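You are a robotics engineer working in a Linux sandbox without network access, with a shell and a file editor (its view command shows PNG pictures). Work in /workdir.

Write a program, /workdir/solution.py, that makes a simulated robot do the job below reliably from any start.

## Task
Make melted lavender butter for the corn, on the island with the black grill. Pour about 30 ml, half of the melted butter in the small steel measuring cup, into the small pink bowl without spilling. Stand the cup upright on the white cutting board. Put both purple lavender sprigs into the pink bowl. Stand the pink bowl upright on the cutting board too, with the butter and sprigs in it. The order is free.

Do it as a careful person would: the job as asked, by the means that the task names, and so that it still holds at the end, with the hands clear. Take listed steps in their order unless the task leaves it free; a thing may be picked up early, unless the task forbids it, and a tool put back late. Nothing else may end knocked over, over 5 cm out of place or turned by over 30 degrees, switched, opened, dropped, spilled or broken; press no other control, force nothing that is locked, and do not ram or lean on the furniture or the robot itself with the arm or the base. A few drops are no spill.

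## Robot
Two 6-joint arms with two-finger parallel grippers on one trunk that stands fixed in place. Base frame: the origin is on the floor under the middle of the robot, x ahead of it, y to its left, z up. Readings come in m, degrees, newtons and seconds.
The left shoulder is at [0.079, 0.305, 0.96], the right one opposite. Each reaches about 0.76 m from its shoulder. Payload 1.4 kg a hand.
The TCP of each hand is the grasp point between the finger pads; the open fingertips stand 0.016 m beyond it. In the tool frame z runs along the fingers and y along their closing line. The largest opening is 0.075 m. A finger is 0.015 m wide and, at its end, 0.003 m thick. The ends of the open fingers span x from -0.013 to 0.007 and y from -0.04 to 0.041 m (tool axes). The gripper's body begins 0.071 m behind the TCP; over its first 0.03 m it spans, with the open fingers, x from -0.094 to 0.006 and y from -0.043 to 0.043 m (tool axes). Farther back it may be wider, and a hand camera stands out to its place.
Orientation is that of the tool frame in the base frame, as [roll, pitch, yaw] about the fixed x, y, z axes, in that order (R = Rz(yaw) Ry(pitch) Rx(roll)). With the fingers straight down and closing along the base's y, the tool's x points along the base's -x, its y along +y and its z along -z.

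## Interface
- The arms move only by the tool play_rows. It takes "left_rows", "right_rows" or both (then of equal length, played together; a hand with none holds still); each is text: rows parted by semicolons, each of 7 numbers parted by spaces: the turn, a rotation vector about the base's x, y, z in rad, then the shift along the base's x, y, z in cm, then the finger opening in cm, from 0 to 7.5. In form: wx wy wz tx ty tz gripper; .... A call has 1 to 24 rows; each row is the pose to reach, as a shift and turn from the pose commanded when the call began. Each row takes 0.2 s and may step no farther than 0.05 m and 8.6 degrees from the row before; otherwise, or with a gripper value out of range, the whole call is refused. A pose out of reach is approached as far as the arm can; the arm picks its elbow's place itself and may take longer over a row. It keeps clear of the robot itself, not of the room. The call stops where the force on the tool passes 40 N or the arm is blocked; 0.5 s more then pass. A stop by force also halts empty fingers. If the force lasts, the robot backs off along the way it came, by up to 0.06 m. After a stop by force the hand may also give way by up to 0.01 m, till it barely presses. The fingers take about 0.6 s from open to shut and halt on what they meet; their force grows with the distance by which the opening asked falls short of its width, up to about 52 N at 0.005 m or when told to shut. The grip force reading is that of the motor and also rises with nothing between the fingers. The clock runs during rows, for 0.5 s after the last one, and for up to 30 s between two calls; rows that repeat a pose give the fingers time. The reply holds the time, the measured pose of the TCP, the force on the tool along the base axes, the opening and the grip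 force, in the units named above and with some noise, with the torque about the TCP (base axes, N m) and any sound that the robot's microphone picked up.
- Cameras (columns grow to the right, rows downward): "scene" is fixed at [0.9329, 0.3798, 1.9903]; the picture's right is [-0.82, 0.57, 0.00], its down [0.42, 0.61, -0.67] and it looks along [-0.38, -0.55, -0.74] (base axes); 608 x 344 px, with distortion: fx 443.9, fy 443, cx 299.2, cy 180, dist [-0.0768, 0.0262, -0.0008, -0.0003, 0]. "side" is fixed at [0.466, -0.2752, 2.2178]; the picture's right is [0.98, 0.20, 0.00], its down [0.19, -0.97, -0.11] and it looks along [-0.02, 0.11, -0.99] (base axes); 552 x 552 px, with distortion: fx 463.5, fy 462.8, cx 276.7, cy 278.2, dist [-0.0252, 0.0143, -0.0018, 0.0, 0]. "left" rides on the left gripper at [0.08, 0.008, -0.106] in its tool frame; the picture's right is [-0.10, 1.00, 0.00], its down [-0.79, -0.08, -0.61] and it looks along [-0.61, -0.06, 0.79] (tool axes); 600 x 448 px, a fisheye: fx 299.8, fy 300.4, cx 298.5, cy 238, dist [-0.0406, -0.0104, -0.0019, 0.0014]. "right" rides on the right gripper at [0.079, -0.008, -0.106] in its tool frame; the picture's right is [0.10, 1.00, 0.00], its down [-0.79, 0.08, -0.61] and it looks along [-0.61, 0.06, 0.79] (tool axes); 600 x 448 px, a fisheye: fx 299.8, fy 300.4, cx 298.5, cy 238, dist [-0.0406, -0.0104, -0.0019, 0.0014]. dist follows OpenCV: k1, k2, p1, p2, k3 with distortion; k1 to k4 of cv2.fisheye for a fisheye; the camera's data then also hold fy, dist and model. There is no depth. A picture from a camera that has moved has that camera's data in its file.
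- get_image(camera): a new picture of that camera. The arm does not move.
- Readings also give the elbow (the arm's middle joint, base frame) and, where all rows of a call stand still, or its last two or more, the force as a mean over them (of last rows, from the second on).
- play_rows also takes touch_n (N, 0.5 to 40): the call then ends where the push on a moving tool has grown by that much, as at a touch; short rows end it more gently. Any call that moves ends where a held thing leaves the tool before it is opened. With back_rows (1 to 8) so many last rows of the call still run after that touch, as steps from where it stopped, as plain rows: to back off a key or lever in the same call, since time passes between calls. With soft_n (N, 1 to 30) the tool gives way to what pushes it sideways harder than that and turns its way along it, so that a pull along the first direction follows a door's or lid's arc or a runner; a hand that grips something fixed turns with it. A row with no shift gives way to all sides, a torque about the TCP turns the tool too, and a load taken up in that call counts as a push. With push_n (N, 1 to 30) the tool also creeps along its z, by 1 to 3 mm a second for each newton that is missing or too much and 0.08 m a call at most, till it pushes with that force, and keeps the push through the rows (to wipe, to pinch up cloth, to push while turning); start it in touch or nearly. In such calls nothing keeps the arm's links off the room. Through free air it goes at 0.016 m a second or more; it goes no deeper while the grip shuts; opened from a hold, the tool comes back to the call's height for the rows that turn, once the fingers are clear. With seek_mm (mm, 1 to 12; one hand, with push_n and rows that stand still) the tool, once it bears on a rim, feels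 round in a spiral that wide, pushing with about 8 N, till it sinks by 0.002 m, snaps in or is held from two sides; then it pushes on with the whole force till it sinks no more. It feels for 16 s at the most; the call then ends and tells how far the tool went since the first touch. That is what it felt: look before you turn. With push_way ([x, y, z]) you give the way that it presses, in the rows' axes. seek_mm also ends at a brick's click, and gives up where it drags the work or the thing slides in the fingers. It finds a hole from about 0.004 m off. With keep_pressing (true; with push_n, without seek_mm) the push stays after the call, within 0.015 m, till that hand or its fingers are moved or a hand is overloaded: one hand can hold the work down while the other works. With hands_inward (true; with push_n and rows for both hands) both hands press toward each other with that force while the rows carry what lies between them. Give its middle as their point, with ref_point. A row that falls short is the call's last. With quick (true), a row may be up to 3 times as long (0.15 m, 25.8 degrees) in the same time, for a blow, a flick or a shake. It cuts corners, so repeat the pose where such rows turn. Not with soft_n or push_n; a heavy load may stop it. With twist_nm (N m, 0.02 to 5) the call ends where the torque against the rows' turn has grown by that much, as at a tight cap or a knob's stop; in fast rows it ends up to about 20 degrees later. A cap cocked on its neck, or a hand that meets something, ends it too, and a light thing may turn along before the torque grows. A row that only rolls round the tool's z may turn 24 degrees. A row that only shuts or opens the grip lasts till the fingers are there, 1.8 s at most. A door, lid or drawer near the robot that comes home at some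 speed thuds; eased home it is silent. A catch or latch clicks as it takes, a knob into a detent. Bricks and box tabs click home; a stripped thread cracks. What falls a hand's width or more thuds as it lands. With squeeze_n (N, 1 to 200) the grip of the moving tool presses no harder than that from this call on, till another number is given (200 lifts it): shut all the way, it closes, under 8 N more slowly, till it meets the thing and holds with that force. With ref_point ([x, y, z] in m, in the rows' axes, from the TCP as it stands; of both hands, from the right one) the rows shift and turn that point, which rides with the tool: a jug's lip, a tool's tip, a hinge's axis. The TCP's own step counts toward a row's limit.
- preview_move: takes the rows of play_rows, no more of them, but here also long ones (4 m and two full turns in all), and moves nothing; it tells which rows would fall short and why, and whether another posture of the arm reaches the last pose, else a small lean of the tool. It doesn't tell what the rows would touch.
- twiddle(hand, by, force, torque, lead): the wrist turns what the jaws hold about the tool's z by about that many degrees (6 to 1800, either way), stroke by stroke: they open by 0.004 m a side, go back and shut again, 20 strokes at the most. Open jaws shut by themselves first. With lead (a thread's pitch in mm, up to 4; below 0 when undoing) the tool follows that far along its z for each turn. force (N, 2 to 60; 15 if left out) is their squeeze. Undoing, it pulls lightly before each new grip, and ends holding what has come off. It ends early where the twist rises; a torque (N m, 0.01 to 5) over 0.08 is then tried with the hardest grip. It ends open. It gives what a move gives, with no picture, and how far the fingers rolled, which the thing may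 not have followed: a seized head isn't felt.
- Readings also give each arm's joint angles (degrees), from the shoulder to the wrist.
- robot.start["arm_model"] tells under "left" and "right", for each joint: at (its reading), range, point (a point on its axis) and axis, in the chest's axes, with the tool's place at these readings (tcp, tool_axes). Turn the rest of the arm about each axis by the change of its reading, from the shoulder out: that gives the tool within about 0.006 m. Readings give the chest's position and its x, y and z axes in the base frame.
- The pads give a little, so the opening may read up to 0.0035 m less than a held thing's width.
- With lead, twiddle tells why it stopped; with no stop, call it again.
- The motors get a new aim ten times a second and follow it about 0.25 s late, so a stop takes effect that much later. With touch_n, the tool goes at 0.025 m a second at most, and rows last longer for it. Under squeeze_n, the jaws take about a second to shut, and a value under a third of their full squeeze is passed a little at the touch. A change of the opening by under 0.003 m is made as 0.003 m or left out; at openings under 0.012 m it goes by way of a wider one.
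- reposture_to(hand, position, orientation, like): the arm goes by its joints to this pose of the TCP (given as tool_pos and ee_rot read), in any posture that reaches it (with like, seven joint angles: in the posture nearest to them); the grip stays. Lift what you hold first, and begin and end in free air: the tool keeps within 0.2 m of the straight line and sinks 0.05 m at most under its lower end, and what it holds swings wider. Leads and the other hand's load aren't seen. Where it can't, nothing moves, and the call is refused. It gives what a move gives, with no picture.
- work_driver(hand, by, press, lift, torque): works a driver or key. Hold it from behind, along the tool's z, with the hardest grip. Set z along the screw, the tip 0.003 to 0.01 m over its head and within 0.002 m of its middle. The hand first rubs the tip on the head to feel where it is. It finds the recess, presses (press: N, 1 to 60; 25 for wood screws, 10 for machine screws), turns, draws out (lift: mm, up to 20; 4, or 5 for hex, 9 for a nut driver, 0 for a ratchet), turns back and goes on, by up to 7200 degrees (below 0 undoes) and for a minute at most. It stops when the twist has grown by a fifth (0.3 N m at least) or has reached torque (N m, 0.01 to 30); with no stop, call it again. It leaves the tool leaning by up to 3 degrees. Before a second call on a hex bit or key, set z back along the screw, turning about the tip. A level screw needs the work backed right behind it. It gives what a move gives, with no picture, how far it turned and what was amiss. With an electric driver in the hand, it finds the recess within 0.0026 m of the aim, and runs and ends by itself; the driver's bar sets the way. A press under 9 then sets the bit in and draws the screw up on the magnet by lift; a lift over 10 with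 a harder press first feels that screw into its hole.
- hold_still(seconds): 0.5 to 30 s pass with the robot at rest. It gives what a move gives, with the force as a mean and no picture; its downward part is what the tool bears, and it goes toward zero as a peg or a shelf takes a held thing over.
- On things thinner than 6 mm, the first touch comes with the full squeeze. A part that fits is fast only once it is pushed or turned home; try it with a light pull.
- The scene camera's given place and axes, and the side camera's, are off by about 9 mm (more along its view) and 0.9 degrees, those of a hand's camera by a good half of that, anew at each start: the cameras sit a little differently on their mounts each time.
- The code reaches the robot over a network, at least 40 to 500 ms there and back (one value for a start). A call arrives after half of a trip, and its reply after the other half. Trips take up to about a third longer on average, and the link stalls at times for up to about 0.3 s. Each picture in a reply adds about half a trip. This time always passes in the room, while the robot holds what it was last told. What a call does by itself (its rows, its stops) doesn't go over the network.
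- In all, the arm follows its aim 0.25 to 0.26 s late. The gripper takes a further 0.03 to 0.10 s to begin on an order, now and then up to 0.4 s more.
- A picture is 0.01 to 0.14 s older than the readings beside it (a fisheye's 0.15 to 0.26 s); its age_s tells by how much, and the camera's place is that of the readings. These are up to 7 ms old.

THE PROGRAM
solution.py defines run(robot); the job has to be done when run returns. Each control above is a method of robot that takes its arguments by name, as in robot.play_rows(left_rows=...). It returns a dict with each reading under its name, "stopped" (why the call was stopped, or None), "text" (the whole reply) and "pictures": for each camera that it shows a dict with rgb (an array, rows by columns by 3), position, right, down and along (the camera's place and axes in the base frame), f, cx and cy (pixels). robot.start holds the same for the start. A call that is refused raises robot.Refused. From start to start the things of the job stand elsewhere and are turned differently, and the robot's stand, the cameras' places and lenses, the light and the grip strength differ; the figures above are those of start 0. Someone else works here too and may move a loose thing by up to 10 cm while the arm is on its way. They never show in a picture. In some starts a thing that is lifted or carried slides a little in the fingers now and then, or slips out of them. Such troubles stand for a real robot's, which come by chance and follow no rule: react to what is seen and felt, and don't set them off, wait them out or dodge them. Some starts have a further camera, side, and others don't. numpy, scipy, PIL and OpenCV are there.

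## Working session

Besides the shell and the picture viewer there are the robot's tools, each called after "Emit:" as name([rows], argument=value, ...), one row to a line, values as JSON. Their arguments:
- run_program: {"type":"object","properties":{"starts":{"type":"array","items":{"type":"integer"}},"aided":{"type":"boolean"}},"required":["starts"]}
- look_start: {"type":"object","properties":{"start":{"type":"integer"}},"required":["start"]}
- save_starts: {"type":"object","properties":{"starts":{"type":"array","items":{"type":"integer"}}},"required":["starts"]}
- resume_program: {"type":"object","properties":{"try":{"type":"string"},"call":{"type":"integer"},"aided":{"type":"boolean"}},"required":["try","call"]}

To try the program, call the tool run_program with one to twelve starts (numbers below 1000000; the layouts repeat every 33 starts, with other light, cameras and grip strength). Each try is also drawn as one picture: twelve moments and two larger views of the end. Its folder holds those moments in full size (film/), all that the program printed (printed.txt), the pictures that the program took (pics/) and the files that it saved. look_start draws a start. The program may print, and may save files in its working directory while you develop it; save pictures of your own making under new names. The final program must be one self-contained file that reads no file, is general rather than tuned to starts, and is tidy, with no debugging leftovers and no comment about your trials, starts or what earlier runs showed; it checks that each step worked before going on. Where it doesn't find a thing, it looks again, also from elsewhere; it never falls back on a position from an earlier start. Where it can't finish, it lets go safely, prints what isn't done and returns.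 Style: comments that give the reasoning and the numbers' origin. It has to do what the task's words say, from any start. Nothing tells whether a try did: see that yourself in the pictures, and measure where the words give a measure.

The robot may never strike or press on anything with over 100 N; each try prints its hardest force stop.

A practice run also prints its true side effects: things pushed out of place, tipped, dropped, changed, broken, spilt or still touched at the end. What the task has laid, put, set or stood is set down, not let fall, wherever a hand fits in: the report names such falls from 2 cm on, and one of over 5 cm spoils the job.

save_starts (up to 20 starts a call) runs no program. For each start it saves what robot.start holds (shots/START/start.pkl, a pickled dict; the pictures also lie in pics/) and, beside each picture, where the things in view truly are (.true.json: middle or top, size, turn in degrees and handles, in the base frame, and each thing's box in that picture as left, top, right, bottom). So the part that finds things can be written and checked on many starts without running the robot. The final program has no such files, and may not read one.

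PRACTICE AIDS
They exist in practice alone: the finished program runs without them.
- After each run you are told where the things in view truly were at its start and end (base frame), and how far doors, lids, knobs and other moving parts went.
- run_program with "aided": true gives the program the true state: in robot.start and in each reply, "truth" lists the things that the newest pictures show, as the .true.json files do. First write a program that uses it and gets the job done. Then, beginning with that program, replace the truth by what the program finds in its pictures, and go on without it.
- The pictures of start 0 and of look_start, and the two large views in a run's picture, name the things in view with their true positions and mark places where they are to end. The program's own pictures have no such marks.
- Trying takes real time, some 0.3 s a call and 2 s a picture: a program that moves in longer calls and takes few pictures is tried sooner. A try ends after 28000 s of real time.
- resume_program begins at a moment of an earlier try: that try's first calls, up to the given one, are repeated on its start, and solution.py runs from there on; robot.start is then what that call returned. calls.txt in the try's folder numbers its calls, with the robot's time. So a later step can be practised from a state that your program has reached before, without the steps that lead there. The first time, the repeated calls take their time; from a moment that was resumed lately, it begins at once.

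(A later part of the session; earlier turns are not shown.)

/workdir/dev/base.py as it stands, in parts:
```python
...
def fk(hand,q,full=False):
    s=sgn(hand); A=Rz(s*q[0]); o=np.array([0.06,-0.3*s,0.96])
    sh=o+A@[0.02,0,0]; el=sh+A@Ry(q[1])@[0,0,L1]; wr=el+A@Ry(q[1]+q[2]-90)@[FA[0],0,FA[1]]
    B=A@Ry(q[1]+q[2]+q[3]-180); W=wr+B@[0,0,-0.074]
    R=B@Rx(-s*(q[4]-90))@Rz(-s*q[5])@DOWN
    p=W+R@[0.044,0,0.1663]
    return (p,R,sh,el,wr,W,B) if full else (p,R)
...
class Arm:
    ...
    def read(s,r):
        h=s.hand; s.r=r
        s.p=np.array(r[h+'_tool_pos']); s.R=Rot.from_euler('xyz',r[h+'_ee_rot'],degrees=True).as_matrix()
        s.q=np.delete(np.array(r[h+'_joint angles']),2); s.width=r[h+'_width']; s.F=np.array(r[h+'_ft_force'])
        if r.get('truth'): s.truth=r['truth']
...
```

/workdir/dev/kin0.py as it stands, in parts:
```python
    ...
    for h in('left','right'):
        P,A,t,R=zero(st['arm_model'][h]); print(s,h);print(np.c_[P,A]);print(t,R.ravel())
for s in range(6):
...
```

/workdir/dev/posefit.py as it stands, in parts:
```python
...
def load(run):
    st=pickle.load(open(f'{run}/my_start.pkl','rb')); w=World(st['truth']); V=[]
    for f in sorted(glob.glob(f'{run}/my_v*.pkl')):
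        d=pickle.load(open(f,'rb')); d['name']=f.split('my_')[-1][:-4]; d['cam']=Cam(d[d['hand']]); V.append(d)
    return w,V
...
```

View /tmp/a.png

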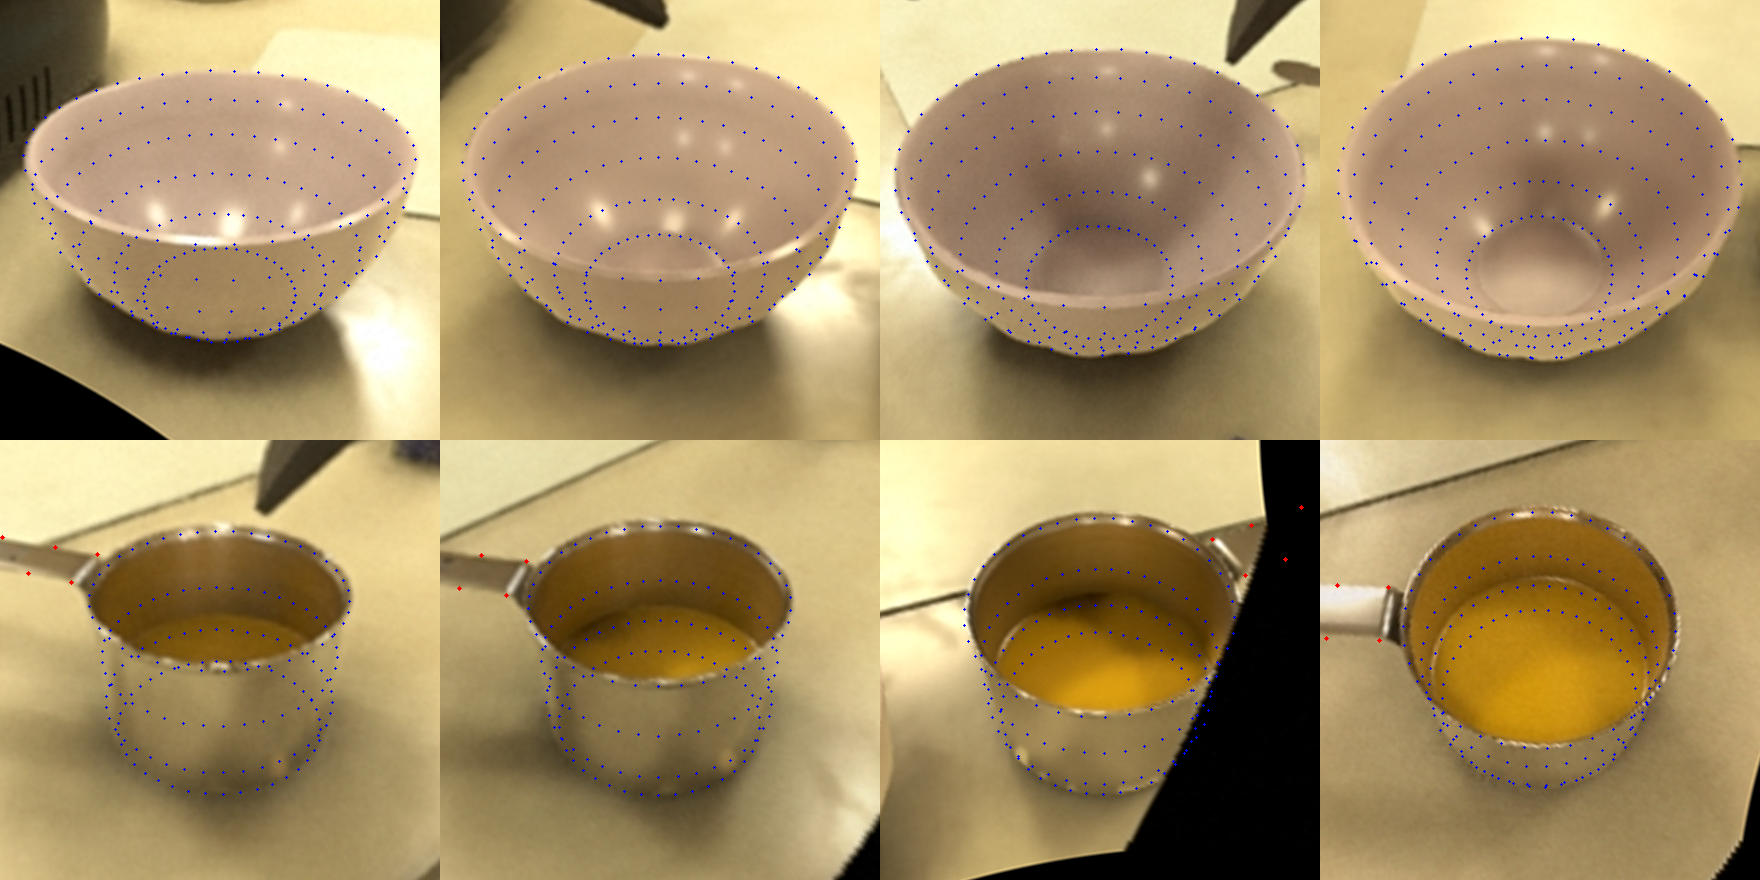

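```bash
mkdir -p /workdir/src; cd /workdir/src; cat > p1_geometry.py <<'E'
import cv2
import numpy as np
from scipy.ndimage import map_coordinates
from scipy.optimize import least_squares
from scipy.spatial.transform import Rotation

# ---------------------------------------------------------------------------------------------
# Sizes of the things (m). They say what to look for; all places come from the pictures.
# ---------------------------------------------------------------------------------------------
TOP = 0.92                      # height of the island's worktop
BOARD_TOP = TOP + 0.004
BOARD_HALF = (0.15, 0.255)      # half the board's width and length
CUP_HEIGHT = 0.052
CUP_INSIDE = 0.036              # inner radius at the rim; the rolled bead stands out to 0.039
CUP_OUTSIDE = 0.039
HANDLE_END = 0.126              # from the cup's axis; the handle is flat, at the rim's height
BOWL_HEIGHT = 0.074
BOWL_RADIUS = 0.0728
# (radius, height) of the middle of the bowl's wall, which is about 5 mm thick.
BOWL_WALL = np.array([(0.0, 0.004), (0.030, 0.004), (0.042, 0.014), (0.055, 0.029),
                      (0.063, 0.045), (0.0675, 0.060), (0.0705, 0.072)])
BOWL_SLOPE = 15                 # degrees by which the wall leans out under the rim
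SPRIG_LENGTH = 0.114
GRILL_HALF = (0.24, 0.186)
GRILL_TOP = TOP + 0.136
FOOD_TOP = TOP + 0.19           # corn and chicken on the grill


class Trouble(Exception):
    """A step could not be done, or did not work."""


# ---------------------------------------------------------------------------------------------
# Poses are 4 x 4 matrices and angles are degrees. Nearly all functions also take whole arrays
# of them, so that the planner can weigh thousands of ways at once.
# ---------------------------------------------------------------------------------------------
def turn(axis, degrees):
    """The turn about the x, y or z axis."""
    angle = np.radians(degrees)
    i, j = {"x": (1, 2), "y": (2, 0), "z": (0, 1)}[axis]
    pose = np.tile(np.eye(4), np.shape(angle) + (1, 1))
    pose[..., i, i] = pose[..., j, j] = np.cos(angle)
    pose[..., j, i] = np.sin(angle)
    pose[..., i, j] = -np.sin(angle)
    return pose


def shift(x=0.0, y=0.0, z=0.0):
    vector = np.stack(np.broadcast_arrays(x, y, z), -1)
    pose = np.tile(np.eye(4), vector.shape[:-1] + (1, 1))
    pose[..., :3, 3] = vector
    return pose


def make_pose(rotation, position):
    pose = np.eye(4)
    pose[:3, :3], pose[:3, 3] = rotation, position
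    return pose


def small_pose(values):
    """A pose from a shift (m) and a rotation vector (degrees)."""
    return make_pose(Rotation.from_rotvec(np.radians(values[3:6])).as_matrix(), values[:3])


def inverse(pose):
    return np.linalg.inv(pose)


def apply(pose, points):
    """The points (n x 3), as each of the poses places them."""
    return np.asarray(points) @ np.swapaxes(pose[..., :3, :3], -1, -2) + pose[..., None, :3, 3]


def angle_between(a, b):
    """The angle of the turn that leads from pose a to pose b."""
    trace = (a[..., :3, :3] * b[..., :3, :3]).sum((-1, -2))
    return np.degrees(np.arccos(np.clip((trace - 1) / 2, -1, 1)))


def blend(a, b, shares):
    """Poses on the straight way from a to b."""
    shares = np.asarray(shares, float)[:, None]
    whole = Rotation.from_matrix(b[:3, :3] @ a[:3, :3].T).as_rotvec()
    poses = shift(*(a[:3, 3] + shares * (b[:3, 3] - a[:3, 3])).T)
    poses[:, :3, :3] = Rotation.from_rotvec(shares * whole).as_matrix() @ a[:3, :3]
    return poses


def heading(vector):
    return np.degrees(np.arctan2(vector[..., 1], vector[..., 0]))


def direction(degrees):
    return np.stack([np.cos(np.radians(degrees)), np.sin(np.radians(degrees))], -1)


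def wrap(degrees):
    return (degrees + 180) % 360 - 180


def length(vector):
    return np.linalg.norm(vector, axis=-1)


def grid(*values):
    """All combinations of the values, as one flat array for each."""
    return [v.ravel() for v in np.meshgrid(*values, indexing="ij")]


def ring(radius, height, count):
    return np.c_[radius * direction(np.arange(count) * 360 / count), np.full(count, height)]


# ---------------------------------------------------------------------------------------------
# The arm. Link lengths and ranges are those of robot.start["arm_model"], without its third
# joint, which is fixed. side is 1 for the right arm and -1 for the left, its mirror image.
# ---------------------------------------------------------------------------------------------
LOWEST = np.array([-148, -88, 2, -88, 2, -118.0])
HIGHEST = np.array([173, 118, 175, 88, 178, 118.0])
UPPER_ARM = 0.264
FOREARM = (0.245, 0.06)
WRIST_LINK = 0.074
TCP_FROM_WRIST = np.array([0.044, 0.0, 0.1663])     # in the tool's axes
FINGERS_DOWN = np.diag([-1.0, 1.0, -1.0, 1.0])
FINGERTIP = 0.016                                   # beyond the TCP


def shoulder(side):
    return np.array([0.06, -0.3 * side, 0.96])


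def arm_frames(side, q):
    """The frames of elbow, wrist and tool at the joint angles q."""
    q = np.moveaxis(np.asarray(q, float), -1, 0)
    elbow = (shift(*shoulder(side)) @ turn("z", side * q[0]) @ shift(0.02) @ turn("y", q[1])
             @ shift(z=UPPER_ARM) @ turn("y", q[2] - 90))
    wrist = elbow @ shift(FOREARM[0], 0, FOREARM[1]) @ turn("y", q[3] - 90) @ shift(z=-WRIST_LINK)
    tool = (wrist @ turn("x", side * (90 - q[4])) @ turn("z", -side * q[5]) @ FINGERS_DOWN
            @ shift(*TCP_FROM_WRIST))
    return elbow, wrist, tool


def tool_pose(side, q):
    return arm_frames(side, q)[2]


def joint_angles(side, pose):
    """The joint angles (elbow up) for a pose of the tool; nan where it is out of reach."""
    # The last two axes meet in the wrist point, which lies in the arm's upright plane.
    wrist = pose[..., :3, 3] - pose[..., :3, :3] @ TCP_FROM_WRIST - shoulder(side)
    swing = heading(wrist)
    rest = turn("z", -swing) @ pose @ FINGERS_DOWN
    pitch = np.arctan2(rest[..., 0, 2], rest[..., 2, 2])
    lean = np.arcsin(np.clip(rest[..., 1, 2], -1, 1))
    roll = np.arctan2(rest[..., 1, 0], rest[..., 1, 1])
    out = length(wrist[..., :2]) - 0.02 + WRIST_LINK * np.sin(pitch)
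    up = wrist[..., 2] + WRIST_LINK * np.cos(pitch)
    span, forearm = np.hypot(out, up), np.hypot(*FOREARM)
    with np.errstate(invalid="ignore"):
        at_shoulder = np.arccos((UPPER_ARM**2 + span**2 - forearm**2) / (2 * UPPER_ARM * span))
        at_elbow = np.arccos((UPPER_ARM**2 + forearm**2 - span**2) / (2 * UPPER_ARM * forearm))
    second = np.degrees(np.arctan2(out, up) - at_shoulder)
    third = 180 - np.degrees(at_elbow - np.arctan2(FOREARM[1], FOREARM[0]))
    return np.stack([side * swing, second, third, np.degrees(pitch) + 180 - second - third,
                     90 + side * np.degrees(lean), -side * np.degrees(roll)], -1)


def hand_balls(opening):
    """Balls (x, y, z, radius in the tool's axes) that wrap the fingers, gripper and camera."""
    # A finger is a triangular plate that widens towards -x and thickens outward.
    finger = ((0.014, 0.002, (0.004, -0.006)), (0.0, 0.003, (0.003, -0.008, -0.018)),
              (-0.02, 0.006, (0.0, -0.017, -0.034)), (-0.045, 0.013, (-0.007, -0.03, -0.05)),
              (-0.068, 0.013, (-0.007, -0.035, -0.06, -0.085)))
    balls = [(x, sign * (opening / 2 + r), z, r)
             for z, r, xs in finger for x in xs for sign in (-1, 1)]
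    balls += [(x, y, -0.085, 0.015) for x in (-0.009, -0.044, -0.079) for y in (-0.028, 0, 0.028)]
    balls += [(-0.044, 0, z, 0.032) for z in (-0.115, -0.14, -0.166)]
    balls += [(x, 0, -0.118, 0.008) for x in (0.005, 0.03, 0.055)] + [(0.085, 0, -0.118, 0.022)]
    return np.array(balls)


TIP_BALLS = 10      # so many of the first hand balls make the fingertips, which do the touching


def arm_balls(side, q, opening):
    """Centres and radii of the balls that wrap hand, wrist and forearm at joint angles q."""
    elbow, wrist, tool = arm_frames(side, q)
    hand = hand_balls(opening)
    centres = np.concatenate([
        apply(tool, hand[:, :3]),
        apply(wrist, [(0.06, 0, 0), (0.04, 0, 0.04), (0, 0, WRIST_LINK)]),
        apply(elbow, [(0.17, 0, 0.055), (0.09, 0, 0.05)])], -2)
    return centres, np.r_[hand[:, 3], 0.045, 0.035, 0.045, 0.04, 0.04]


# Balls that wrap the things that are carried, in their own frames: the origin is under the
# middle of a vessel, with x along the cup's handle, or in the middle of a sprig, with x along it.
CUP_BALLS = np.r_[np.c_[ring(0.030, 0.006, 10), np.full(10, 0.006)],
                  np.c_[ring(0.033, 0.026, 10), np.full(10, 0.005)],
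                  np.c_[ring(0.036, 0.049, 14), np.full(14, 0.004)],
                  [(x, y, 0.05, 0.004) for x in (0.06, 0.08, 0.1, 0.122) for y in (-0.006, 0.006)]]
BOWL_BALLS = np.concatenate([np.c_[ring(r, z, 18), np.full(18, 0.004)] for r, z in BOWL_WALL[1:]])
SPRIG_BALLS = np.array([(x, 0, 0, 0.004) for x in np.linspace(-0.053, 0.053, 7)])
E
cat > p2_world.py <<'E'


# ---------------------------------------------------------------------------------------------
# What stands on the island, and how far points are from it.
# ---------------------------------------------------------------------------------------------
def _solid(sideways, above):
    """The distance to an upright solid, from those to its side and its top."""
    return (np.hypot(np.maximum(sideways, 0), np.maximum(above, 0))
            + np.minimum(np.maximum(sideways, above), 0))


def from_post(points, centre, radius, top):
    return _solid(length(points[..., :2] - centre) - radius, points[..., 2] - top)


def from_block(points, centre, yaw, half, corner, top):
    along, across = direction(yaw), direction(yaw + 90)
    offset = points[..., :2] - centre
    outline = _solid(np.abs(offset @ along) - half[0] + corner,
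                     np.abs(offset @ across) - half[1] + corner) - corner
    return _solid(outline, points[..., 2] - top)


def from_line(points, a, b):
    a, b = np.asarray(a), np.asarray(b)
    share = np.clip((points - a) @ (b - a) / ((b - a) @ (b - a)), 0, 1)
    return length(points - a - share[..., None] * (b - a))


def from_wall(points, pose, profile):
    """The distance to the wall of an upright vessel with that (radius, height) profile."""
    section = np.stack([length(points[..., :2] - pose[:2, 3]), points[..., 2] - pose[2, 3]], -1)
    return np.min([from_line(section, a, b) for a, b in zip(profile, profile[1:])], 0)


class World:
    """Where the things were last seen."""

    def __init__(self):
        self.cup = self.bowl = None     # poses
        self.board = self.grill = None  # x, y, yaw
        self.posts = []                 # other tall things: x, y, radius, top
        self.parked = np.zeros((0, 4))  # balls round the idle arm

    def distance(self, points, without=()):
        """From each point to the nearest thing, leaving out those that are named."""
        found = [np.ones(points.shape[:-1])]
        if "top" not in without:
            found.append(points[..., 2] - BOARD_TOP)
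        if self.grill is not None:
            place = (self.grill[:2], self.grill[2])
            found.append(from_block(points, *place, GRILL_HALF, 0.07, GRILL_TOP))
            found.append(from_block(points, *place, (0.16, 0.15), 0.03, FOOD_TOP))
        if self.bowl is not None and "bowl" not in without:
            found.append(from_wall(points, self.bowl, BOWL_WALL) - 0.0025)
        if self.cup is not None and "cup" not in without:
            # The butter counts as solid: no finger is to dip into it.
            wall = [(0.0, 0.02), (0.037, 0.02), (0.037, 0.0), (0.037, CUP_HEIGHT - 0.002)]
            found.append(from_wall(points, self.cup, np.array(wall)) - 0.002)
        if self.cup is not None and "handle" not in without:
            ends = apply(self.cup, [(0.046, 0, 0.046), (HANDLE_END - 0.006, 0, 0.046)])
            found.append(from_line(points, *ends) - 0.009)
        found += [from_post(points, post[:2], *post[2:]) for post in self.posts]
        found += [length(points - ball[:3]) - ball[3] for ball in self.parked]
        return np.min(found, 0)

    def board_margin(self, points):
        """How far inside the board's outline the points lie."""
        offset = points[..., :2] - self.board[:2]
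        return np.minimum(BOARD_HALF[0] - np.abs(offset @ direction(self.board[2])),
                          BOARD_HALF[1] - np.abs(offset @ direction(self.board[2] + 90)))
E
cat > /workdir/dev/lib.py <<'E'
import glob,os,sys,json,pickle,time
ROOT='/workdir'
for _f in sorted(glob.glob(ROOT+'/src/p*.py')):
    exec(compile(open(_f).read(),_f,'exec'))
np.set_printoptions(precision=4,suppress=True,linewidth=170)
def truth_of(s):
    th={}
    for f in glob.glob(f'{ROOT}/shots/{s}/pics/*.true.json'):
        for t in json.load(open(f))['things']: th[(t['name'],tuple(t.get('centre',t.get('top'))))]=t
    return list(th.values())
def world_of(truth):
    g=lambda n:[t for t in truth if t['name']==n]
    w=World(); B=np.array(g('cutting board')[0].get('top',g('cutting board')[0].get('centre')))[:2]
    w.board=np.r_[B,-0.5]; w.grill=np.r_[B+[-0.174,0.53],0]
    w.posts=[np.r_[B+[-0.191,-0.207],0.03,1.045],np.r_[B+[-0.1,-0.34],0.055,1.045]]
    c=g('measuring cup')[0]; w.cup=shift(*c['centre'][:2],c['foot_top_z'][0])@turn('z',c['yaw'])@shift(-0.0435)
    b=g('small bowl')[0]; w.bowl=shift(*b['centre'][:2],b['foot_top_z'][0])
    w.sprigs=[shift(*t['centre'])@turn('z',t['yaw']) for t in g('lavender sprig')]
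    return w
E
cd /workdir; python3 - <<'E'
import sys; sys.path.insert(0,'dev')
import base
from lib import *
for side,h in((1,'right'),(-1,'left')):
    q=np.array([20,30,80,40,60,70.]); T=tool_pose(side,q); p,R=base.fk(h,q); print(np.abs(T[:3,3]-p).max(),np.abs(T[:3,:3]-R).max(),joint_angles(side,T))
E
```

```text
1.6653345369377348e-16 2.220446049250313e-16 [20. 30. 80. 40. 60. 70.]
1.6653345369377348e-16 2.220446049250313e-16 [20. 30. 80. 40. 60. 70.]
```

```bash
cd /workdir/src; cat > p3_arm.py <<'E'


# ---------------------------------------------------------------------------------------------
# Moving one arm. Poses and joint angles here are the true ones, as far as they are known:
# the readings plus the joint offsets that the survey finds.
# ---------------------------------------------------------------------------------------------
SAFE = 0.010                # the gap that ways keep: the soft joints trail by up to 7 mm
FREE = (0.040, 7.5)         # the longest step and turn of one row (0.2 s) with nothing to spill
STEADY = (0.018, 4.0)       # ... with a vessel, whose butter should not slosh
CREEP = (0.005, 2.0)        # ... for the last centimetres
OPEN = 0.075


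class Load:
    """A held thing: its pose in the tool's frame and the balls that wrap it."""

    def __init__(self, pose, balls):
        self.pose, self.balls = pose, balls


class Arm:
    def __init__(self, robot, name, world):
        self.robot, self.name, self.world = robot, name, world
        self.side = 1 if name == "right" else -1
        self.offsets = np.zeros(6)
        self.random = np.random.default_rng(0)
        self.note(robot.start)
        self.aim = self.read_pose       # the pose last commanded, from which rows count
        self.opening = min(self.width, OPEN)
        self.load = None

    def note(self, reply):
        angles = Rotation.from_euler("xyz", reply[self.name + "_ee_rot"], degrees=True)
        self.read_pose = make_pose(angles.as_matrix(), reply[self.name + "_tool_pos"])
        self.read_q = np.delete(reply[self.name + "_joint angles"], 2)
        self.width = reply[self.name + "_width"]
        self.reply = reply

    @property
    def q(self):
        return self.read_q + self.offsets

    @property
    def pose(self):
        return tool_pose(self.side, self.q)

    def solve(self, poses):
        return joint_angles(self.side, poses)

    # -- what is in reach and clear ----------------------------------------------------------
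    def reach_left(self, q):
        """Degrees to the nearest end of a joint's range; the elbow is not to stretch out."""
        read = q - self.offsets
        left = np.minimum(read - LOWEST, HIGHEST - read).min(-1)
        return np.nan_to_num(np.minimum(left, (q[..., 2] - 18) / 2), nan=-90)

    def room(self, q, opening=None, load=None, tips_touch=(), load_touches=()):
        """The least gap (m) between the arm, with its load, and anything else, at each q.

        A degree left in a joint's range counts as 4 mm, about what it moves the tool.
        """
        opening = self.opening if opening is None else opening
        room = np.array(0.004 * self.reach_left(q))
        some = room > 0
        if not some.any():
            return room
        centres, radii = arm_balls(self.side, q[some], opening)
        tips = self.world.distance(centres[:, :TIP_BALLS], tips_touch) - radii[:TIP_BALLS]
        rest = self.world.distance(centres[:, TIP_BALLS:]) - radii[TIP_BALLS:]
        # The hand also has to stay off the arm's own column and the beam that bears it.
        own = (length(centres[:, :-2, :2] - shoulder(self.side)[:2]) - radii[:-2]).min(1) - 0.09
        gaps = [room[some], tips.min(1) + 0.004, rest.min(1), own]
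        if load is not None:
            held = load.pose if load.pose.ndim == 2 else load.pose[some]
            points = apply(tool_pose(self.side, q[some]) @ held, load.balls[:, :3])
            gaps.append((self.world.distance(points, load_touches) - load.balls[:, 3]).min(1))
        room[some] = np.min(gaps, 0)
        return room

    def way_to(self, goal):
        """A clear way to the joint angles goal: straight, or by one or two points between."""
        start = self.q
        ends = self.room(np.array([start, goal]), load=self.load)
        shares = np.linspace(0, 1, 13)[:, None]

        def clear(a, b, gap_a, gap_b):
            # Near an end that is itself close to something, that closeness is allowed.
            legs = a[..., None, :] + shares * (b - a)[..., None, :]
            needed = np.minimum(np.minimum(gap_a + 0.05 * shares[:, 0],
                                           gap_b + 0.05 * (1 - shares[:, 0])) - 0.002, 1.5 * SAFE)
            return (self.room(legs, load=self.load) >= needed).all(-1)

        def confirmed(points):
            path = np.concatenate([np.linspace(a, b, 40) for a, b in zip(points, points[1:])])
            worst = self.room(path, load=self.load).min()
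            return path if worst >= min(ends.min() - 0.003, SAFE) else None

        if clear(start, goal, *ends) and (path := confirmed([start, goal])) is not None:
            return path
        weights = np.array([1, 1, 0.8, 0.5, 0.4, 0.25])     # how far each joint moves the hand
        for spread in (10, 20, 35, 50):
            vias = (start + self.random.uniform(0, 1, (400, 1)) * (goal - start)
                    + self.random.normal(0, spread, (400, 6)) * [0.6, 0.7, 1, 1, 1, 1])
            vias = vias[self.room(vias, load=self.load) > 2 * SAFE]
            first, last = vias[clear(start, vias, ends[0], 1)], vias[clear(vias, goal, 1, ends[1])]
            pairs = [(a, b) for a in first for b in last]
            pairs.sort(key=lambda p: length(np.diff([start, *p, goal], axis=0) * weights).sum())
            for a, b in pairs[:150]:
                if clear(a, b, 1, 1) and (path := confirmed([start, a, b, goal])) is not None:
                    return path
        raise Trouble("no clear way for the arm")

    # -- moving ------------------------------------------------------------------------------
    def play(self, poses, **options):
        """Plays rows that lead through these poses (as read); tells whether it was stopped."""
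        rows = [[*Rotation.from_matrix(pose[:3, :3] @ self.aim[:3, :3].T).as_rotvec(),
                 *100 * (pose[:3, 3] - self.aim[:3, 3]), 100 * self.opening] for pose in poses]
        text = "; ".join(" ".join(f"{value:.4f}" for value in row) for row in rows)
        reply = self.robot.play_rows(**{self.name + "_rows": text}, **options)
        self.note(reply)
        stopped = reply["stopped"] or any("out of reach" in key for key in reply)
        self.aim = self.read_pose if stopped else poses[-1]
        return stopped

    def follow(self, path, pace=FREE, **options):
        """Goes along a path of joint angles, easing in and out; tells whether it was stopped."""
        path = np.asarray(path) - self.offsets
        if not np.isfinite(path).all():
            raise Trouble("a way leads out of the arm's reach")
        # The command lies a little off the reading: fade that out instead of jumping.
        lead = np.nan_to_num(self.solve(self.aim) - path[0])
        path = path + np.linspace(1, 0, len(path))[:, None] * lead
        poses = tool_pose(self.side, path)
        poses[0] = self.aim
        steps = np.maximum(length(np.diff(poses[:, :3, 3], axis=0)) / pace[0],
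                           angle_between(poses[:-1], poses[1:]) / pace[1])
        done = np.r_[0, np.cumsum(steps + 1e-6)]
        # A call has 24 rows at the most, and easing takes up to a third of them.
        calls = int(np.ceil(done[-1] / 16))
        for begin in np.arange(calls) * done[-1] / calls:
            count = int(np.ceil(1.45 * done[-1] / calls))
            speeds = np.minimum(np.sin(np.pi * (np.arange(count) + 0.5) / count), 0.6)
            marks = begin + np.cumsum(speeds) / speeds.sum() * done[-1] / calls
            rows = np.stack([np.interp(marks, done, joint) for joint in path.T], -1)
            if stopped := self.play(tool_pose(self.side, rows), **options):
                return stopped
        return False

    def go(self, goal):
        """Goes to the joint angles goal through free air."""
        if self.follow(self.way_to(goal)):
            raise Trouble("the arm was stopped on its way")

    def slide(self, goal, pace=CREEP, **options):
        """Moves the tool straight to a pose; tells whether it was stopped."""
        return self.follow(self.solve(blend(self.pose, goal, np.linspace(0, 1, 12))), pace, **options)

    def settle(self, goal, within=0.002):
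        """Friction holds the joints short of their aim: aims past the pose till it is reached."""
        for _ in range(4):
            now = self.pose
            if length(goal[:3, 3] - now[:3, 3]) < within:
                return
            aim = self.aim.copy()
            aim[:3, 3] += np.clip(0.7 * (goal[:3, 3] - now[:3, 3]), -0.01, 0.01)
            if self.play(blend(self.aim, aim, [0.5, 1])):
                return

    def grip(self, opening, **options):
        self.opening = opening
        self.play([self.aim] * 3, **options)

    def wait(self, seconds):
        self.note(self.robot.hold_still(seconds=seconds))
E
cat > p5_plans.py <<'E'


# ---------------------------------------------------------------------------------------------
# Choosing grasps. Cup and bowl are both wider than the gripper opens, so each is pinched by its
# wall, with one finger inside, well above the butter. The pads then bear the weight's torque by
# pressure, not by friction, and the grasp is free to go round the rim to where the arm reaches.
# ---------------------------------------------------------------------------------------------
STRADDLE = 0.034        # the opening with which the fingers go down on both sides of a wall
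SHUT = 0.004            # about what they stand open on it
HOVER = 0.045           # from above the rim to the grasp
AMPLE = 0.028           # more room than this makes a plan no better
TILTS = np.array([25, 45, 58, 70])      # a pour is checked at these tilts of the cup


def wall_grasps(radius, height, slope, around, pitch, facing):
    """Poses of the tool that pinch a vessel's wall, in the vessel's frame.

    around: where on the rim; pitch: the turn about the closing line, which is free;
    facing: 0 or 180, the side on which the camera is.
    """
    return (turn("z", around) @ shift(radius, 0, height) @ turn("y", slope)
            @ turn("z", facing + 90) @ turn("y", -pitch) @ FINGERS_DOWN)


def hover_over(grasp, vessel, slope, height=HOVER):
    """The pose from which the fingers come down along the wall."""
    outward = grasp[..., :2, 3] - vessel[:2, 3]
    outward = outward / length(outward)[..., None] * height * np.tan(np.radians(slope))
    return shift(outward[..., 0], outward[..., 1], height) @ grasp


def pouring_pose(bowl, spout, towards, tilt):
    """The cup's pose when it pours over the point spout of its rim, towards a heading.

    The lip stays over the bowl's middle, as low as the cup's foot allows over the bowl's rim.
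    """
    over_rim = np.interp(tilt, [0, 25, 45, 60], [0.07, 0.048, 0.028, 0.018])
    return (shift(bowl[0, 3], bowl[1, 3], bowl[2, 3] + BOWL_HEIGHT + over_rim) @ turn("z", towards)
            @ turn("y", tilt) @ shift(-CUP_INSIDE, 0, -CUP_HEIGHT) @ turn("z", -spout))


def best_pours(arm, held, bowl):
    """The ways to pour with the cup so held (its pose in the tool's frame), the best first."""
    pinch = heading(inverse(held)[:2, 3])
    spout, towards = grid(np.arange(-180, 180, 15), np.arange(-180, 180, 15))
    # The butter must run neither over the fingers nor along the handle.
    some = (np.abs(wrap(spout - pinch)) >= 95) & (np.abs(spout) >= 75)
    spout, towards = spout[some], towards[some]
    q = arm.solve(pouring_pose(bowl, spout[:, None], towards[:, None], TILTS) @ inverse(held))
    some = arm.reach_left(q).min(1) > 2
    spout, towards, q = spout[some], towards[some], q[some]
    room = arm.room(q, SHUT, Load(held, CUP_BALLS), load_touches=("bowl",)).min(1, initial=1)
    foot = apply(pouring_pose(bowl, spout[:, None], 0, TILTS), CUP_BALLS[-8:, :3])
    room = np.minimum(room, from_wall(foot, bowl, BOWL_WALL).min((1, 2), initial=1) - 0.007)
    score = np.minimum(room, AMPLE) + 0.00004 * np.abs(wrap(spout - pinch))
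    order = np.argsort(-score)
    return spout[order], towards[order], room[order]


def best_places(arm, held, balls, radius, avoid=None):
    """Poses on the board at which a vessel so held can be stood, the best first."""
    world = arm.world
    across, along, yaw = grid(np.arange(-0.12, 0.121, 0.015), np.arange(-0.21, 0.211, 0.035),
                              np.arange(-180, 180, 15))
    places = (shift(*world.board[:2], BOARD_TOP) @ turn("z", world.board[2]) @ shift(across, along)
              @ turn("z", yaw))
    inside = world.board_margin(places[:, :3, 3]) - radius
    q = arm.solve(shift(z=np.array([0.0, 0.03]))[None] @ (places @ inverse(held))[:, None])
    some = (inside > 0.015) & (arm.reach_left(q).min(1) > 2)
    places, inside, q = places[some], inside[some], q[some]
    room = np.minimum(arm.room(q, SHUT, Load(held, balls), load_touches=("top",)).min(1, initial=1),
                      arm.room(q[:, 0], STRADDLE))
    score = np.minimum(room, AMPLE) + 0.4 * np.minimum(inside, 0.04)
    order = np.argsort(-score)
    return places[order], room[order], inside[order]
E
cd /workdir; cat > dev/feas.py <<'E'
from lib import *
class FakeRobot:
    def __init__(s,n): s.start=pickle.load(open(f'{ROOT}/shots/{n}/start.pkl','rb'))
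def setup(n):
    w=world_of(truth_of(n)); hand='left' if w.board[1]>0.2 else 'right'
    return w,Arm(FakeRobot(n),hand,w)
if __name__=='__main__':
  for n in range(33):
    t0=time.time(); w,arm=setup(n); cup=w.cup
    around,pitch,facing=grid(np.arange(-180,180,15),[10,20,30,40,50],[0,180])
    G=wall_grasps(0.037,CUP_HEIGHT-0.006,0,around,pitch,facing); T=cup@G
    q=arm.solve(np.stack([T,hover_over(T,cup,0)],1))
    room=arm.room(q,STRADDLE,tips_touch=('cup',)).min(1)
    ks=np.where(room>0.008)[0]; w.cup=None; res=[]
    for k in ks:
        held=inverse(G[k]); sp,tw,r=best_pours(arm,held,w.bowl)
        if not len(r) or r[0]<0.008: continue
        pl,r2,ins=best_places(arm,held,CUP_BALLS,0.039)
        if not len(r2): continue
        res.append((min(room[k],r[0],r2[0]),k,sp[0],tw[0],room[k],r[0],r2[0],ins[0]))
    res.sort(reverse=True)
    f=heading(cup[:2,3]-shoulder(arm.side)[:2])
    if res:
        m,k,sp,tw,a,b,c,ins=res[0]
        print(n,len(ks),sum(r[0]>0.01 for r in res),f'handle rel {wrap(heading(cup[:2,0])-f):.0f} pinch rel {wrap(around[k]+heading(cup[:2,0])-f):.0f} pitch {pitch[k]} spout-pinch {wrap(sp-around[k]):.0f} towards {tw}',np.round([a,b,c,ins],3),f'{time.time()-t0:.1f}s')
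    else: print(n,len(ks),'NONE')
E
cd dev; python3 feas.py
```

```text
0 58 22 handle rel -67 pinch rel 68 pitch 40 spout-pinch 135 towards -90 [0.013 0.033 0.035 0.036] 2.6s
1 54 22 handle rel -148 pinch rel 107 pitch 40 spout-pinch -165 towards -60 [0.013 0.039 0.035 0.036] 1.7s
2 72 28 handle rel -37 pinch rel 53 pitch 40 spout-pinch 150 towards -75 [0.013 0.028 0.024 0.036] 1.3s
3 90 34 handle rel 14 pinch rel -136 pitch 40 spout-pinch -135 towards 120 [0.013 0.022 0.029 0.036] 3.3s
4 51 21 handle rel 122 pinch rel -148 pitch 40 spout-pinch -180 towards 150 [0.013 0.039 0.029 0.021] 1.7s
5 30 14 handle rel -75 pinch rel -120 pitch 40 spout-pinch -180 towards 135 [0.013 0.061 0.034 0.036] 1.2s
6 82 25 handle rel 50 pinch rel -55 pitch 40 spout-pinch -150 towards 150 [0.013 0.039 0.029 0.036] 1.4s
7 45 12 handle rel 146 pinch rel 101 pitch 40 spout-pinch 135 towards -60 [0.013 0.028 0.024 0.036] 0.6s
8 81 22 handle rel -45 pinch rel 105 pitch 40 spout-pinch 135 towards -150 [0.013 0.022 0.035 0.036] 3.1s
9 36 10 handle rel -179 pinch rel -74 pitch 50 spout-pinch 165 towards 120 [0.011 0.025 0.027 0.036] 1.0s
10 61 26 handle rel 41 pinch rel -49 pitch 40 spout-pinch -150 towards -180 [0.013 0.03  0.029 0.036] 2.1s
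11 56 20 handle rel -113 pinch rel 112 pitch 40 spout-pinch -150 towards -75 [0.013 0.022 0.035 0.036] 2.7s
12 72 25 handle rel 60 pinch rel -45 pitch 40 spout-pinch -165 towards 120 [0.013 0.039 0.029 0.036] 2.8s
13 79 27 handle rel -63 pinch rel -153 pitch 40 spout-pinch -180 towards -180 [0.013 0.031 0.034 0.036] 3.8s
14 52 20 handle rel -111 pinch rel 129 pitch 40 spout-pinch -150 towards -60 [0.013 0.02  0.035 0.036] 2.4s
15 63 21 handle rel 119 pinch rel -121 pitch 40 spout-pinch 150 towards 75 [0.013 0.034 0.029 0.036] 2.6s
16 56 26 handle rel 42 pinch rel -63 pitch 40 spout-pinch -165 towards 105 [0.013 0.036 0.032 0.021] 1.7s
17 76 26 handle rel 59 pinch rel -76 pitch 40 spout-pinch -135 towards 135 [0.013 0.033 0.029 0.036] 2.6s
18 63 22 handle rel 59 pinch rel 119 pitch 40 spout-pinch 150 towards -90 [0.013 0.034 0.024 0.036] 1.5s
19 58 25 handle rel 159 pinch rel -51 pitch 40 spout-pinch 135 towards 120 [0.013 0.016 0.035 0.036] 2.3s
20 57 15 handle rel -113 pinch rel -158 pitch 40 spout-pinch -150 towards 150 [0.013 0.039 0.029 0.036] 1.2s
21 49 22 handle rel -144 pinch rel -84 pitch 40 spout-pinch -180 towards -180 [0.013 0.051 0.035 0.036] 2.5s
22 47 21 handle rel 156 pinch rel -69 pitch 40 spout-pinch 135 towards 90 [0.013 0.038 0.029 0.036] 2.3s
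23 80 24 handle rel -91 pinch rel 59 pitch 40 spout-pinch 135 towards -135 [0.013 0.022 0.035 0.036] 2.5s
24 49 15 handle rel -69 pinch rel -129 pitch 40 spout-pinch -180 towards 105 [0.013 0.045 0.03  0.036] 1.6s
25 75 25 handle rel 112 pinch rel -158 pitch 40 spout-pinch -180 towards -180 [0.013 0.039 0.029 0.036] 2.3s
26 56 9 handle rel -81 pinch rel -126 pitch 50 spout-pinch -180 towards 135 [0.011 0.046 0.027 0.036] 0.7s
27 54 10 handle rel -55 pinch rel -130 pitch 50 spout-pinch -180 towards 120 [0.011 0.044 0.027 0.036] 0.7s
28 61 24 handle rel -73 pinch rel -28 pitch 40 spout-pinch -180 towards -180 [0.013 0.052 0.027 0.036] 2.5s
29 44 14 handle rel -52 pinch rel -112 pitch 40 spout-pinch -180 towards 150 [0.013 0.061 0.029 0.036] 1.3s
30 59 25 handle rel 95 pinch rel -130 pitch 40 spout-pinch 135 towards 90 [0.013 0.038 0.029 0.036] 1.9s
31 54 19 handle rel -125 pinch rel -35 pitch 40 spout-pinch -180 towards -180 [0.013 0.039 0.035 0.036] 1.9s
32 71 19 handle rel -82 pinch rel -157 pitch 40 spout-pinch -180 towards 120 [0.013 0.051 0.033 0.036] 1.8s
```

```bash
cd /workdir; python3 - <<'E'
s=open('src/p3_arm.py').read()
a=s.index('    def way_to(self, goal):'); b=s.index('    # -- moving -----')
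new='''    def find_way(self, start, goal, to_q, spread, weights, load_touches=()):
        """A clear path of joint angles between two states, which to_q turns into joint angles.

        It is straight if that is clear, else the shortest by one or two of some random points.
        """
        def room(states):
            return self.room(to_q(states), load=self.load, load_touches=load_touches)

        ends = room(np.array([start, goal]))
        shares = np.linspace(0, 1, 13)

        def clear(a, b, gap_a, gap_b):
            # Near an end that is itself close to something, that closeness is allowed.
            legs = a[..., None, :] + shares[:, None] * (b - a)[..., None, :]
            needed = np.minimum(gap_a + 0.04 * shares, gap_b + 0.04 * (1 - shares)) - 0.003
            return (room(legs) >= np.minimum(needed, 1.5 * SAFE)).all(-1)

        def confirmed(*points):
            states = np.concatenate([np.linspace(a, b, 40) for a, b in zip(points, points[1:])])
            return to_q(states) if room(states).min() >= min(ends.min() - 0.004, SAFE) else None

        if clear(start, goal, *ends) and (path := confirmed(start, goal)) is not None:
            return path
        for scale in (1, 1, 2, 2, 3, 4):
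            vias = (start + self.random.uniform(-0.1, 1.1, (400, 1)) * (goal - start)
                    + self.random.normal(0, scale, (400, 6)) * spread)
            vias = vias[room(vias) > 1.5 * SAFE]
            first, last = vias[clear(start, vias, ends[0], 1)], vias[clear(vias, goal, 1, ends[1])]
            pairs = [(a, b) for a in first[:60] for b in last[:60]]
            pairs.sort(key=lambda p: length(np.diff([start, *p, goal], axis=0) * weights).sum())
            for a, b in pairs[:150]:
                if clear(a, b, 1, 1) and (path := confirmed(start, a, b, goal)) is not None:
                    return path
        raise Trouble("no clear way for the arm")

    def way_to(self, goal):
        # The weights say how far each joint moves the hand.
        return self.find_way(self.q, goal, lambda q: q, np.array([6, 7, 10, 10, 10, 10]),
                             np.array([1, 1, 0.8, 0.5, 0.4, 0.25]))

    def way_with_vessel(self, goal):
        """A way that brings the held vessel to a pose, tilted no more than at its two ends."""
        def state(pose):
            """x, y, z, the turn about the upright and the tilt as a rotation vector."""
            axis = np.cross([0, 0, 1], pose[:3, 2])
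            tilt = axis / max(length(axis), 1e-9) * np.arccos(np.clip(pose[2, 2], -1, 1))
            yaw = heading(Rotation.from_rotvec(-tilt).apply(pose[:3, 0]))
            return np.r_[pose[:3, 3], yaw, np.degrees(tilt[:2])]

        def to_q(states):
            tilts = np.radians(states[..., 4:]).reshape(-1, 2)
            tilts = Rotation.from_rotvec(np.c_[tilts, np.zeros(len(tilts))]).as_matrix()
            poses = shift(states[..., 0], states[..., 1], states[..., 2]) @ turn("z", states[..., 3])
            poses[..., :3, :3] = tilts.reshape(poses.shape[:-2] + (3, 3)) @ poses[..., :3, :3]
            return self.solve(poses @ inverse(self.load.pose))

        start, end = state(self.pose @ self.load.pose), state(goal)
        # Turn the way round that the wrist's roll allows: it is what mostly makes this turn.
        roll = self.solve(goal @ inverse(self.load.pose))[5] - self.q[5]
        end[3] = start[3] - self.side * roll + wrap(end[3] - start[3] + self.side * roll)
        return self.find_way(start, end, to_q, np.array([0.025, 0.025, 0.02, 12, 0, 0]),
                             np.array([1, 1, 2, 0.001, 0, 0]))

'''
open('src/p3_arm.py','w').write(s[:a]+new+s[b:])
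E
cat >> dev/lib.py <<'E'
def snap(arm,name,cams=None):
    out={'q':arm.read_q,'T':arm.read_pose,'width':arm.width,'hand':arm.name,'offsets':arm.offsets,'load':None if arm.load is None else arm.load.pose}
    for c in cams or [arm.name]:
        r=arm.robot.get_image(camera=c); out[c]=r['pictures'][c]
        if r.get('truth'): out.setdefault('truth',[]).extend(r['truth'])
        cv2.imwrite(f'my_{name}_{c}.png',out[c]['rgb'][...,::-1])
    pickle.dump(out,open(f'my_{name}.pkl','wb'))
    cup=[t for t in out.get('truth',[]) if t['name']=='measuring cup']
    print(name,'t',arm.reply['t'],'w',arm.width,'F',arm.reply[arm.name+'_ft_force'],'cup',[{k:v for k,v in c.items() if k not in('name','size','handles')} for c in cup[:1]],[ (k,v) for k,v in arm.reply.items() if 'sound' in k or 'hear' in k])
    return out
E
cat > solution.py <<'E'
import sys; sys.path.insert(0,'/workdir/dev')
from lib import *
def run(robot):
    w=world_of(robot.start['truth']); arm=Arm(robot,'right',w); arm.offsets=np.array([0.5,-0.3,0.7,-0.4,0.9,-0.4])
    cup=w.cup
    around,pitch,facing=grid(np.arange(-180,180,15),[40],[0,180])
    G=wall_grasps(0.037,CUP_HEIGHT-0.006,0,around,pitch,facing); T=cup@G
    q=arm.solve(np.stack([T,hover_over(T,cup,0)],1))
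    room=arm.room(q,STRADDLE,tips_touch=('cup',)).min(1)
    ks=np.where(room>0.008)[0]; w.cup=None; res=[]
    for k in ks:
        held=inverse(G[k]); sp,tw,r=best_pours(arm,held,w.bowl)
        if not len(r) or r[0]<0.008: continue
        pl,r2,ins=best_places(arm,held,CUP_BALLS,0.039)
        if len(r2): res.append((min(room[k],r[0],r2[0])+0.01*r[0],k,sp[0],tw[0],pl[0]))
    res.sort(key=lambda r:-r[0]); _,k,sp,tw,place=res[0]; w.cup=cup
    print(around[k],pitch[k],facing[k],sp,tw)
    arm.opening=STRADDLE; arm.go(q[k,1]); arm.settle(hover_over(T[k],cup,0)); snap(arm,'00hover')
    print(arm.slide(T[k])); arm.settle(T[k]); print((arm.pose-T[k])[:3,3]); snap(arm,'01down')
    arm.grip(0); snap(arm,'02shut'); print((arm.pose-T[k])[:3,3])
    held=inverse(arm.pose)@cup; arm.load=Load(held,CUP_BALLS); w.cup=None
    print(arm.slide(shift(z=0.03)@arm.pose)); arm.wait(0.5); snap(arm,'03lift')
    print(arm.follow(arm.way_with_vessel(pouring_pose(w.bowl,sp,tw,25)),STEADY)); arm.wait(0.5); snap(arm,'04over',['right','side'])
    last=25
    for tilt in (40,45,50,55,60,65,70,80,90,25):
        P=pouring_pose(w.bowl,sp,tw,np.linspace(last,tilt,12))@inverse(held); last=tilt
        print(arm.follow(arm.solve(P),(0.005,1.5))); arm.wait(0.5)
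        print('   est tilt',np.degrees(np.arccos((arm.pose@held)[2,2])))
        snap(arm,f'1{tilt}a',['right']); arm.wait(3); snap(arm,f'1{tilt}b',['right','side','scene'])
    print(arm.follow(arm.way_with_vessel(shift(z=0.025)@place),STEADY)); snap(arm,'20above')
    print(arm.slide(shift(z=-0.01)@place@inverse(held),touch_n=6)); snap(arm,'21set'); print((arm.pose@held)[:3,3])
    arm.grip(STRADDLE); arm.load=None; snap(arm,'22open')
    arm.slide(shift(z=0.05)@arm.pose); snap(arm,'23up',['right','scene'])
E
```

```text
(no output)
```

Emit:
run_program(starts=[5], aided=true)

```text
start 5: the program crashed; ended at 142 s after 97 calls; force stops 0; side effects: none; picture: runs/008_start5/film.png
truly, at the start (base frame, m): measuring cup middle [0.505, -0.408, 0.946], turned -83.0 degrees; small bowl middle [0.483, -0.231, 0.957], turned -94.0 degrees; cutting board top [0.716, -0.402, 0.924], turned 90.0 degrees; lavender sprig middle [0.334, -0.077, 0.924], turned 2.0 degrees; pink bowl top [0.483, -0.231, 0.927], turned -94.0 degrees; lavender sprig middle [0.373, -0.19, 0.924], turned 97.0 degrees; teaspoon middle [0.325, -0.333, 0.928], turned -83.0 degrees; electric grill cord middle [0.449, 0.534, 0.93]; corn cob middle [0.428, 0.098, 1.077], turned -90.0 degrees; jar cap middle [0.525, -0.609, 1.032], turned 117.0 degrees; lavender jar middle [0.525, -0.609, 0.976], turned 117.0 degrees; dish towel middle [0.449, -0.704, 0.938], its own corners [[0.524, -0.667, 0.934], [0.523, -0.738, 0.927], [0.542, -0.737, 0.939], [0.554, -0.69, 0.926]], 20% lying open; corn cob middle [0.504, 0.126, 1.076], turned 90.0 degrees; chicken thigh middle [0.603, 0.218, 1.066]; grill plate middle [0.542, 0.128, 1.048], turned 90.0 degrees; electric grill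 plug middle [0.4, 0.733, 1.015], turned 0.0 degrees
truly, at the end (base frame, m): measuring cup middle [0.653, -0.41, 0.95], turned -77.0 degrees; small bowl middle [0.484, -0.231, 0.957], turned -94.0 degrees; cutting board top [0.716, -0.402, 0.924], turned 90.0 degrees; lavender sprig middle [0.334, -0.077, 0.924], turned 2.0 degrees; lavender sprig middle [0.373, -0.19, 0.924], turned 97.0 degrees; cutting board middle [0.716, -0.402, 0.922], turned 89.0 degrees; lavender jar middle [0.525, -0.609, 0.976], turned 117.0 degrees; jar cap middle [0.525, -0.609, 1.032], turned 117.0 degrees; electric grill cord middle [0.449, 0.534, 0.93]; corn cob middle [0.428, 0.098, 1.077], turned -90.0 degrees; teaspoon middle [0.325, -0.333, 0.928], turned -83.0 degrees; corn cob middle [0.504, 0.126, 1.076], turned 90.0 degrees; large mug middle [0.626, -0.76, 0.982], turned -54.0 degrees; chicken thigh middle [0.603, 0.218, 1.066]; grill plate middle [0.542, 0.128, 1.048], turned 90.0 degrees; dish towel middle [0.449, -0.704, 0.938], its own corners [[0.524, -0.667, 0.934], [0.523, -0.738, 0.927], [0.542, -0.737, 0.939], [0.554, -0.69, 0.926]], 20% lying open
.0031 F [3.8, 1.2, -0.6] cup [{'centre': [0.541, -0.242, 1.057], 'yaw': 30.0, 'tilt': 72, 'foot_top_z': [0.965, 1.149]}] []
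False
   est tilt 78.74061508928565
180a t 91.8 w 0.0031 F [1.6, 0.0, 0.5] cup [{'centre': [0.535, -0.234, 1.068], 'yaw': 43.0, 'tilt': 83, 'foot_top_z': [0.977, 1.159]}] []
180b t 95.9 w 0.0031 F [0.4, -0.9, 0.1] cup [{'centre': [0.534, -0.235, 1.068], 'yaw': 42.0, 'tilt': 83, 'foot_top_z': [0.978, 1.159]}] []
False
   est tilt 89.18971395110975
190a t 100.7 w 0.0031 F [-0.2, -0.3, 0.9] cup [{'centre': [0.527, -0.227, 1.079], 'yaw': 55.0, 'tilt': 93, 'foot_top_z': [0.99, 1.168]}] []
190b t 104.6 w 0.0031 F [1.8, -1.2, 0.8] cup [{'centre': [0.527, -0.227, 1.079], 'yaw': 55.0, 'tilt': 93, 'foot_top_z': [0.989, 1.168]}] []
False
   est tilt 24.961937135535685
125a t 121.9 w 0.0031 F [-4.5, 0.5, -3.9] cup [{'centre': [0.555, -0.258, 1.047], 'yaw': 0.0, 'tilt': 29, 'foot_top_z': [0.979, 1.114]}] []
125b t 125.8 w 0.0031 F [-3.9, -0.6, -3.5] cup [{'centre': [0.555, -0.258, 1.047], 'yaw': -1.0, 'tilt': 30, 'foot_top_z': [0.979, 1.114]}] []
False
20above t 138.4 w 0.0031 F [-8.2, 2.3, -3.6] cup [{'centre': [0.661, -0.411, 0.975], 'yaw': -66.0, 'tilt': 7, 'foot_top_z': [0.938, 1.011]}] []
stopped in row 3 (right hand): the force on the tool changed by as much as was asked; the commanded pose now lies on the row's line, as far along as the tool got
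21set t 140.0 w 0.0031 F [-6.1, 0.8, -3.1] cup [{'centre': [0.659, -0.411, 0.974], 'yaw': -66.0, 'tilt': 7, 'foot_top_z': [0.938, 1.01]}] []
[ 0.6359 -0.3671  0.9489]
22open t 141.8 w 0.0343 F [3.7, -1.2, 1.5] cup [{'centre': [0.653, -0.41, 0.95], 'yaw': -77.0, 'tilt': 0, 'foot_top_z': [0.924, 0.976]}] []
Traceback (most recent call last):
  File "solution.py", line 33, in run
    arm.slide(shift(z=0.05)@arm.pose); snap(arm,'23up',['right','scene'])
    ~~~~~~~~~^^^^^^^^^^^^^^^^^^^^^^^^
  File "/workdir/src/p3_arm.py", line 186, in slide
    return self.follow(self.solve(blend(self.pose, goal, np.linspace(0, 1, 12))), pace, **options)
           ~~~~~~~~~~~^^^^^^^^^^^^^^^^^^^^^^^^^^^^^^^^^^^^^^^^^^^^^^^^^^^^^^^^^^^^^^^^^^^^^^^^^^^^
  File "/workdir/src/p3_arm.py", line 159, in follow
    raise Trouble("a way leads out of the arm's reach")
lib.Trouble: a way leads out of the arm's reach
```

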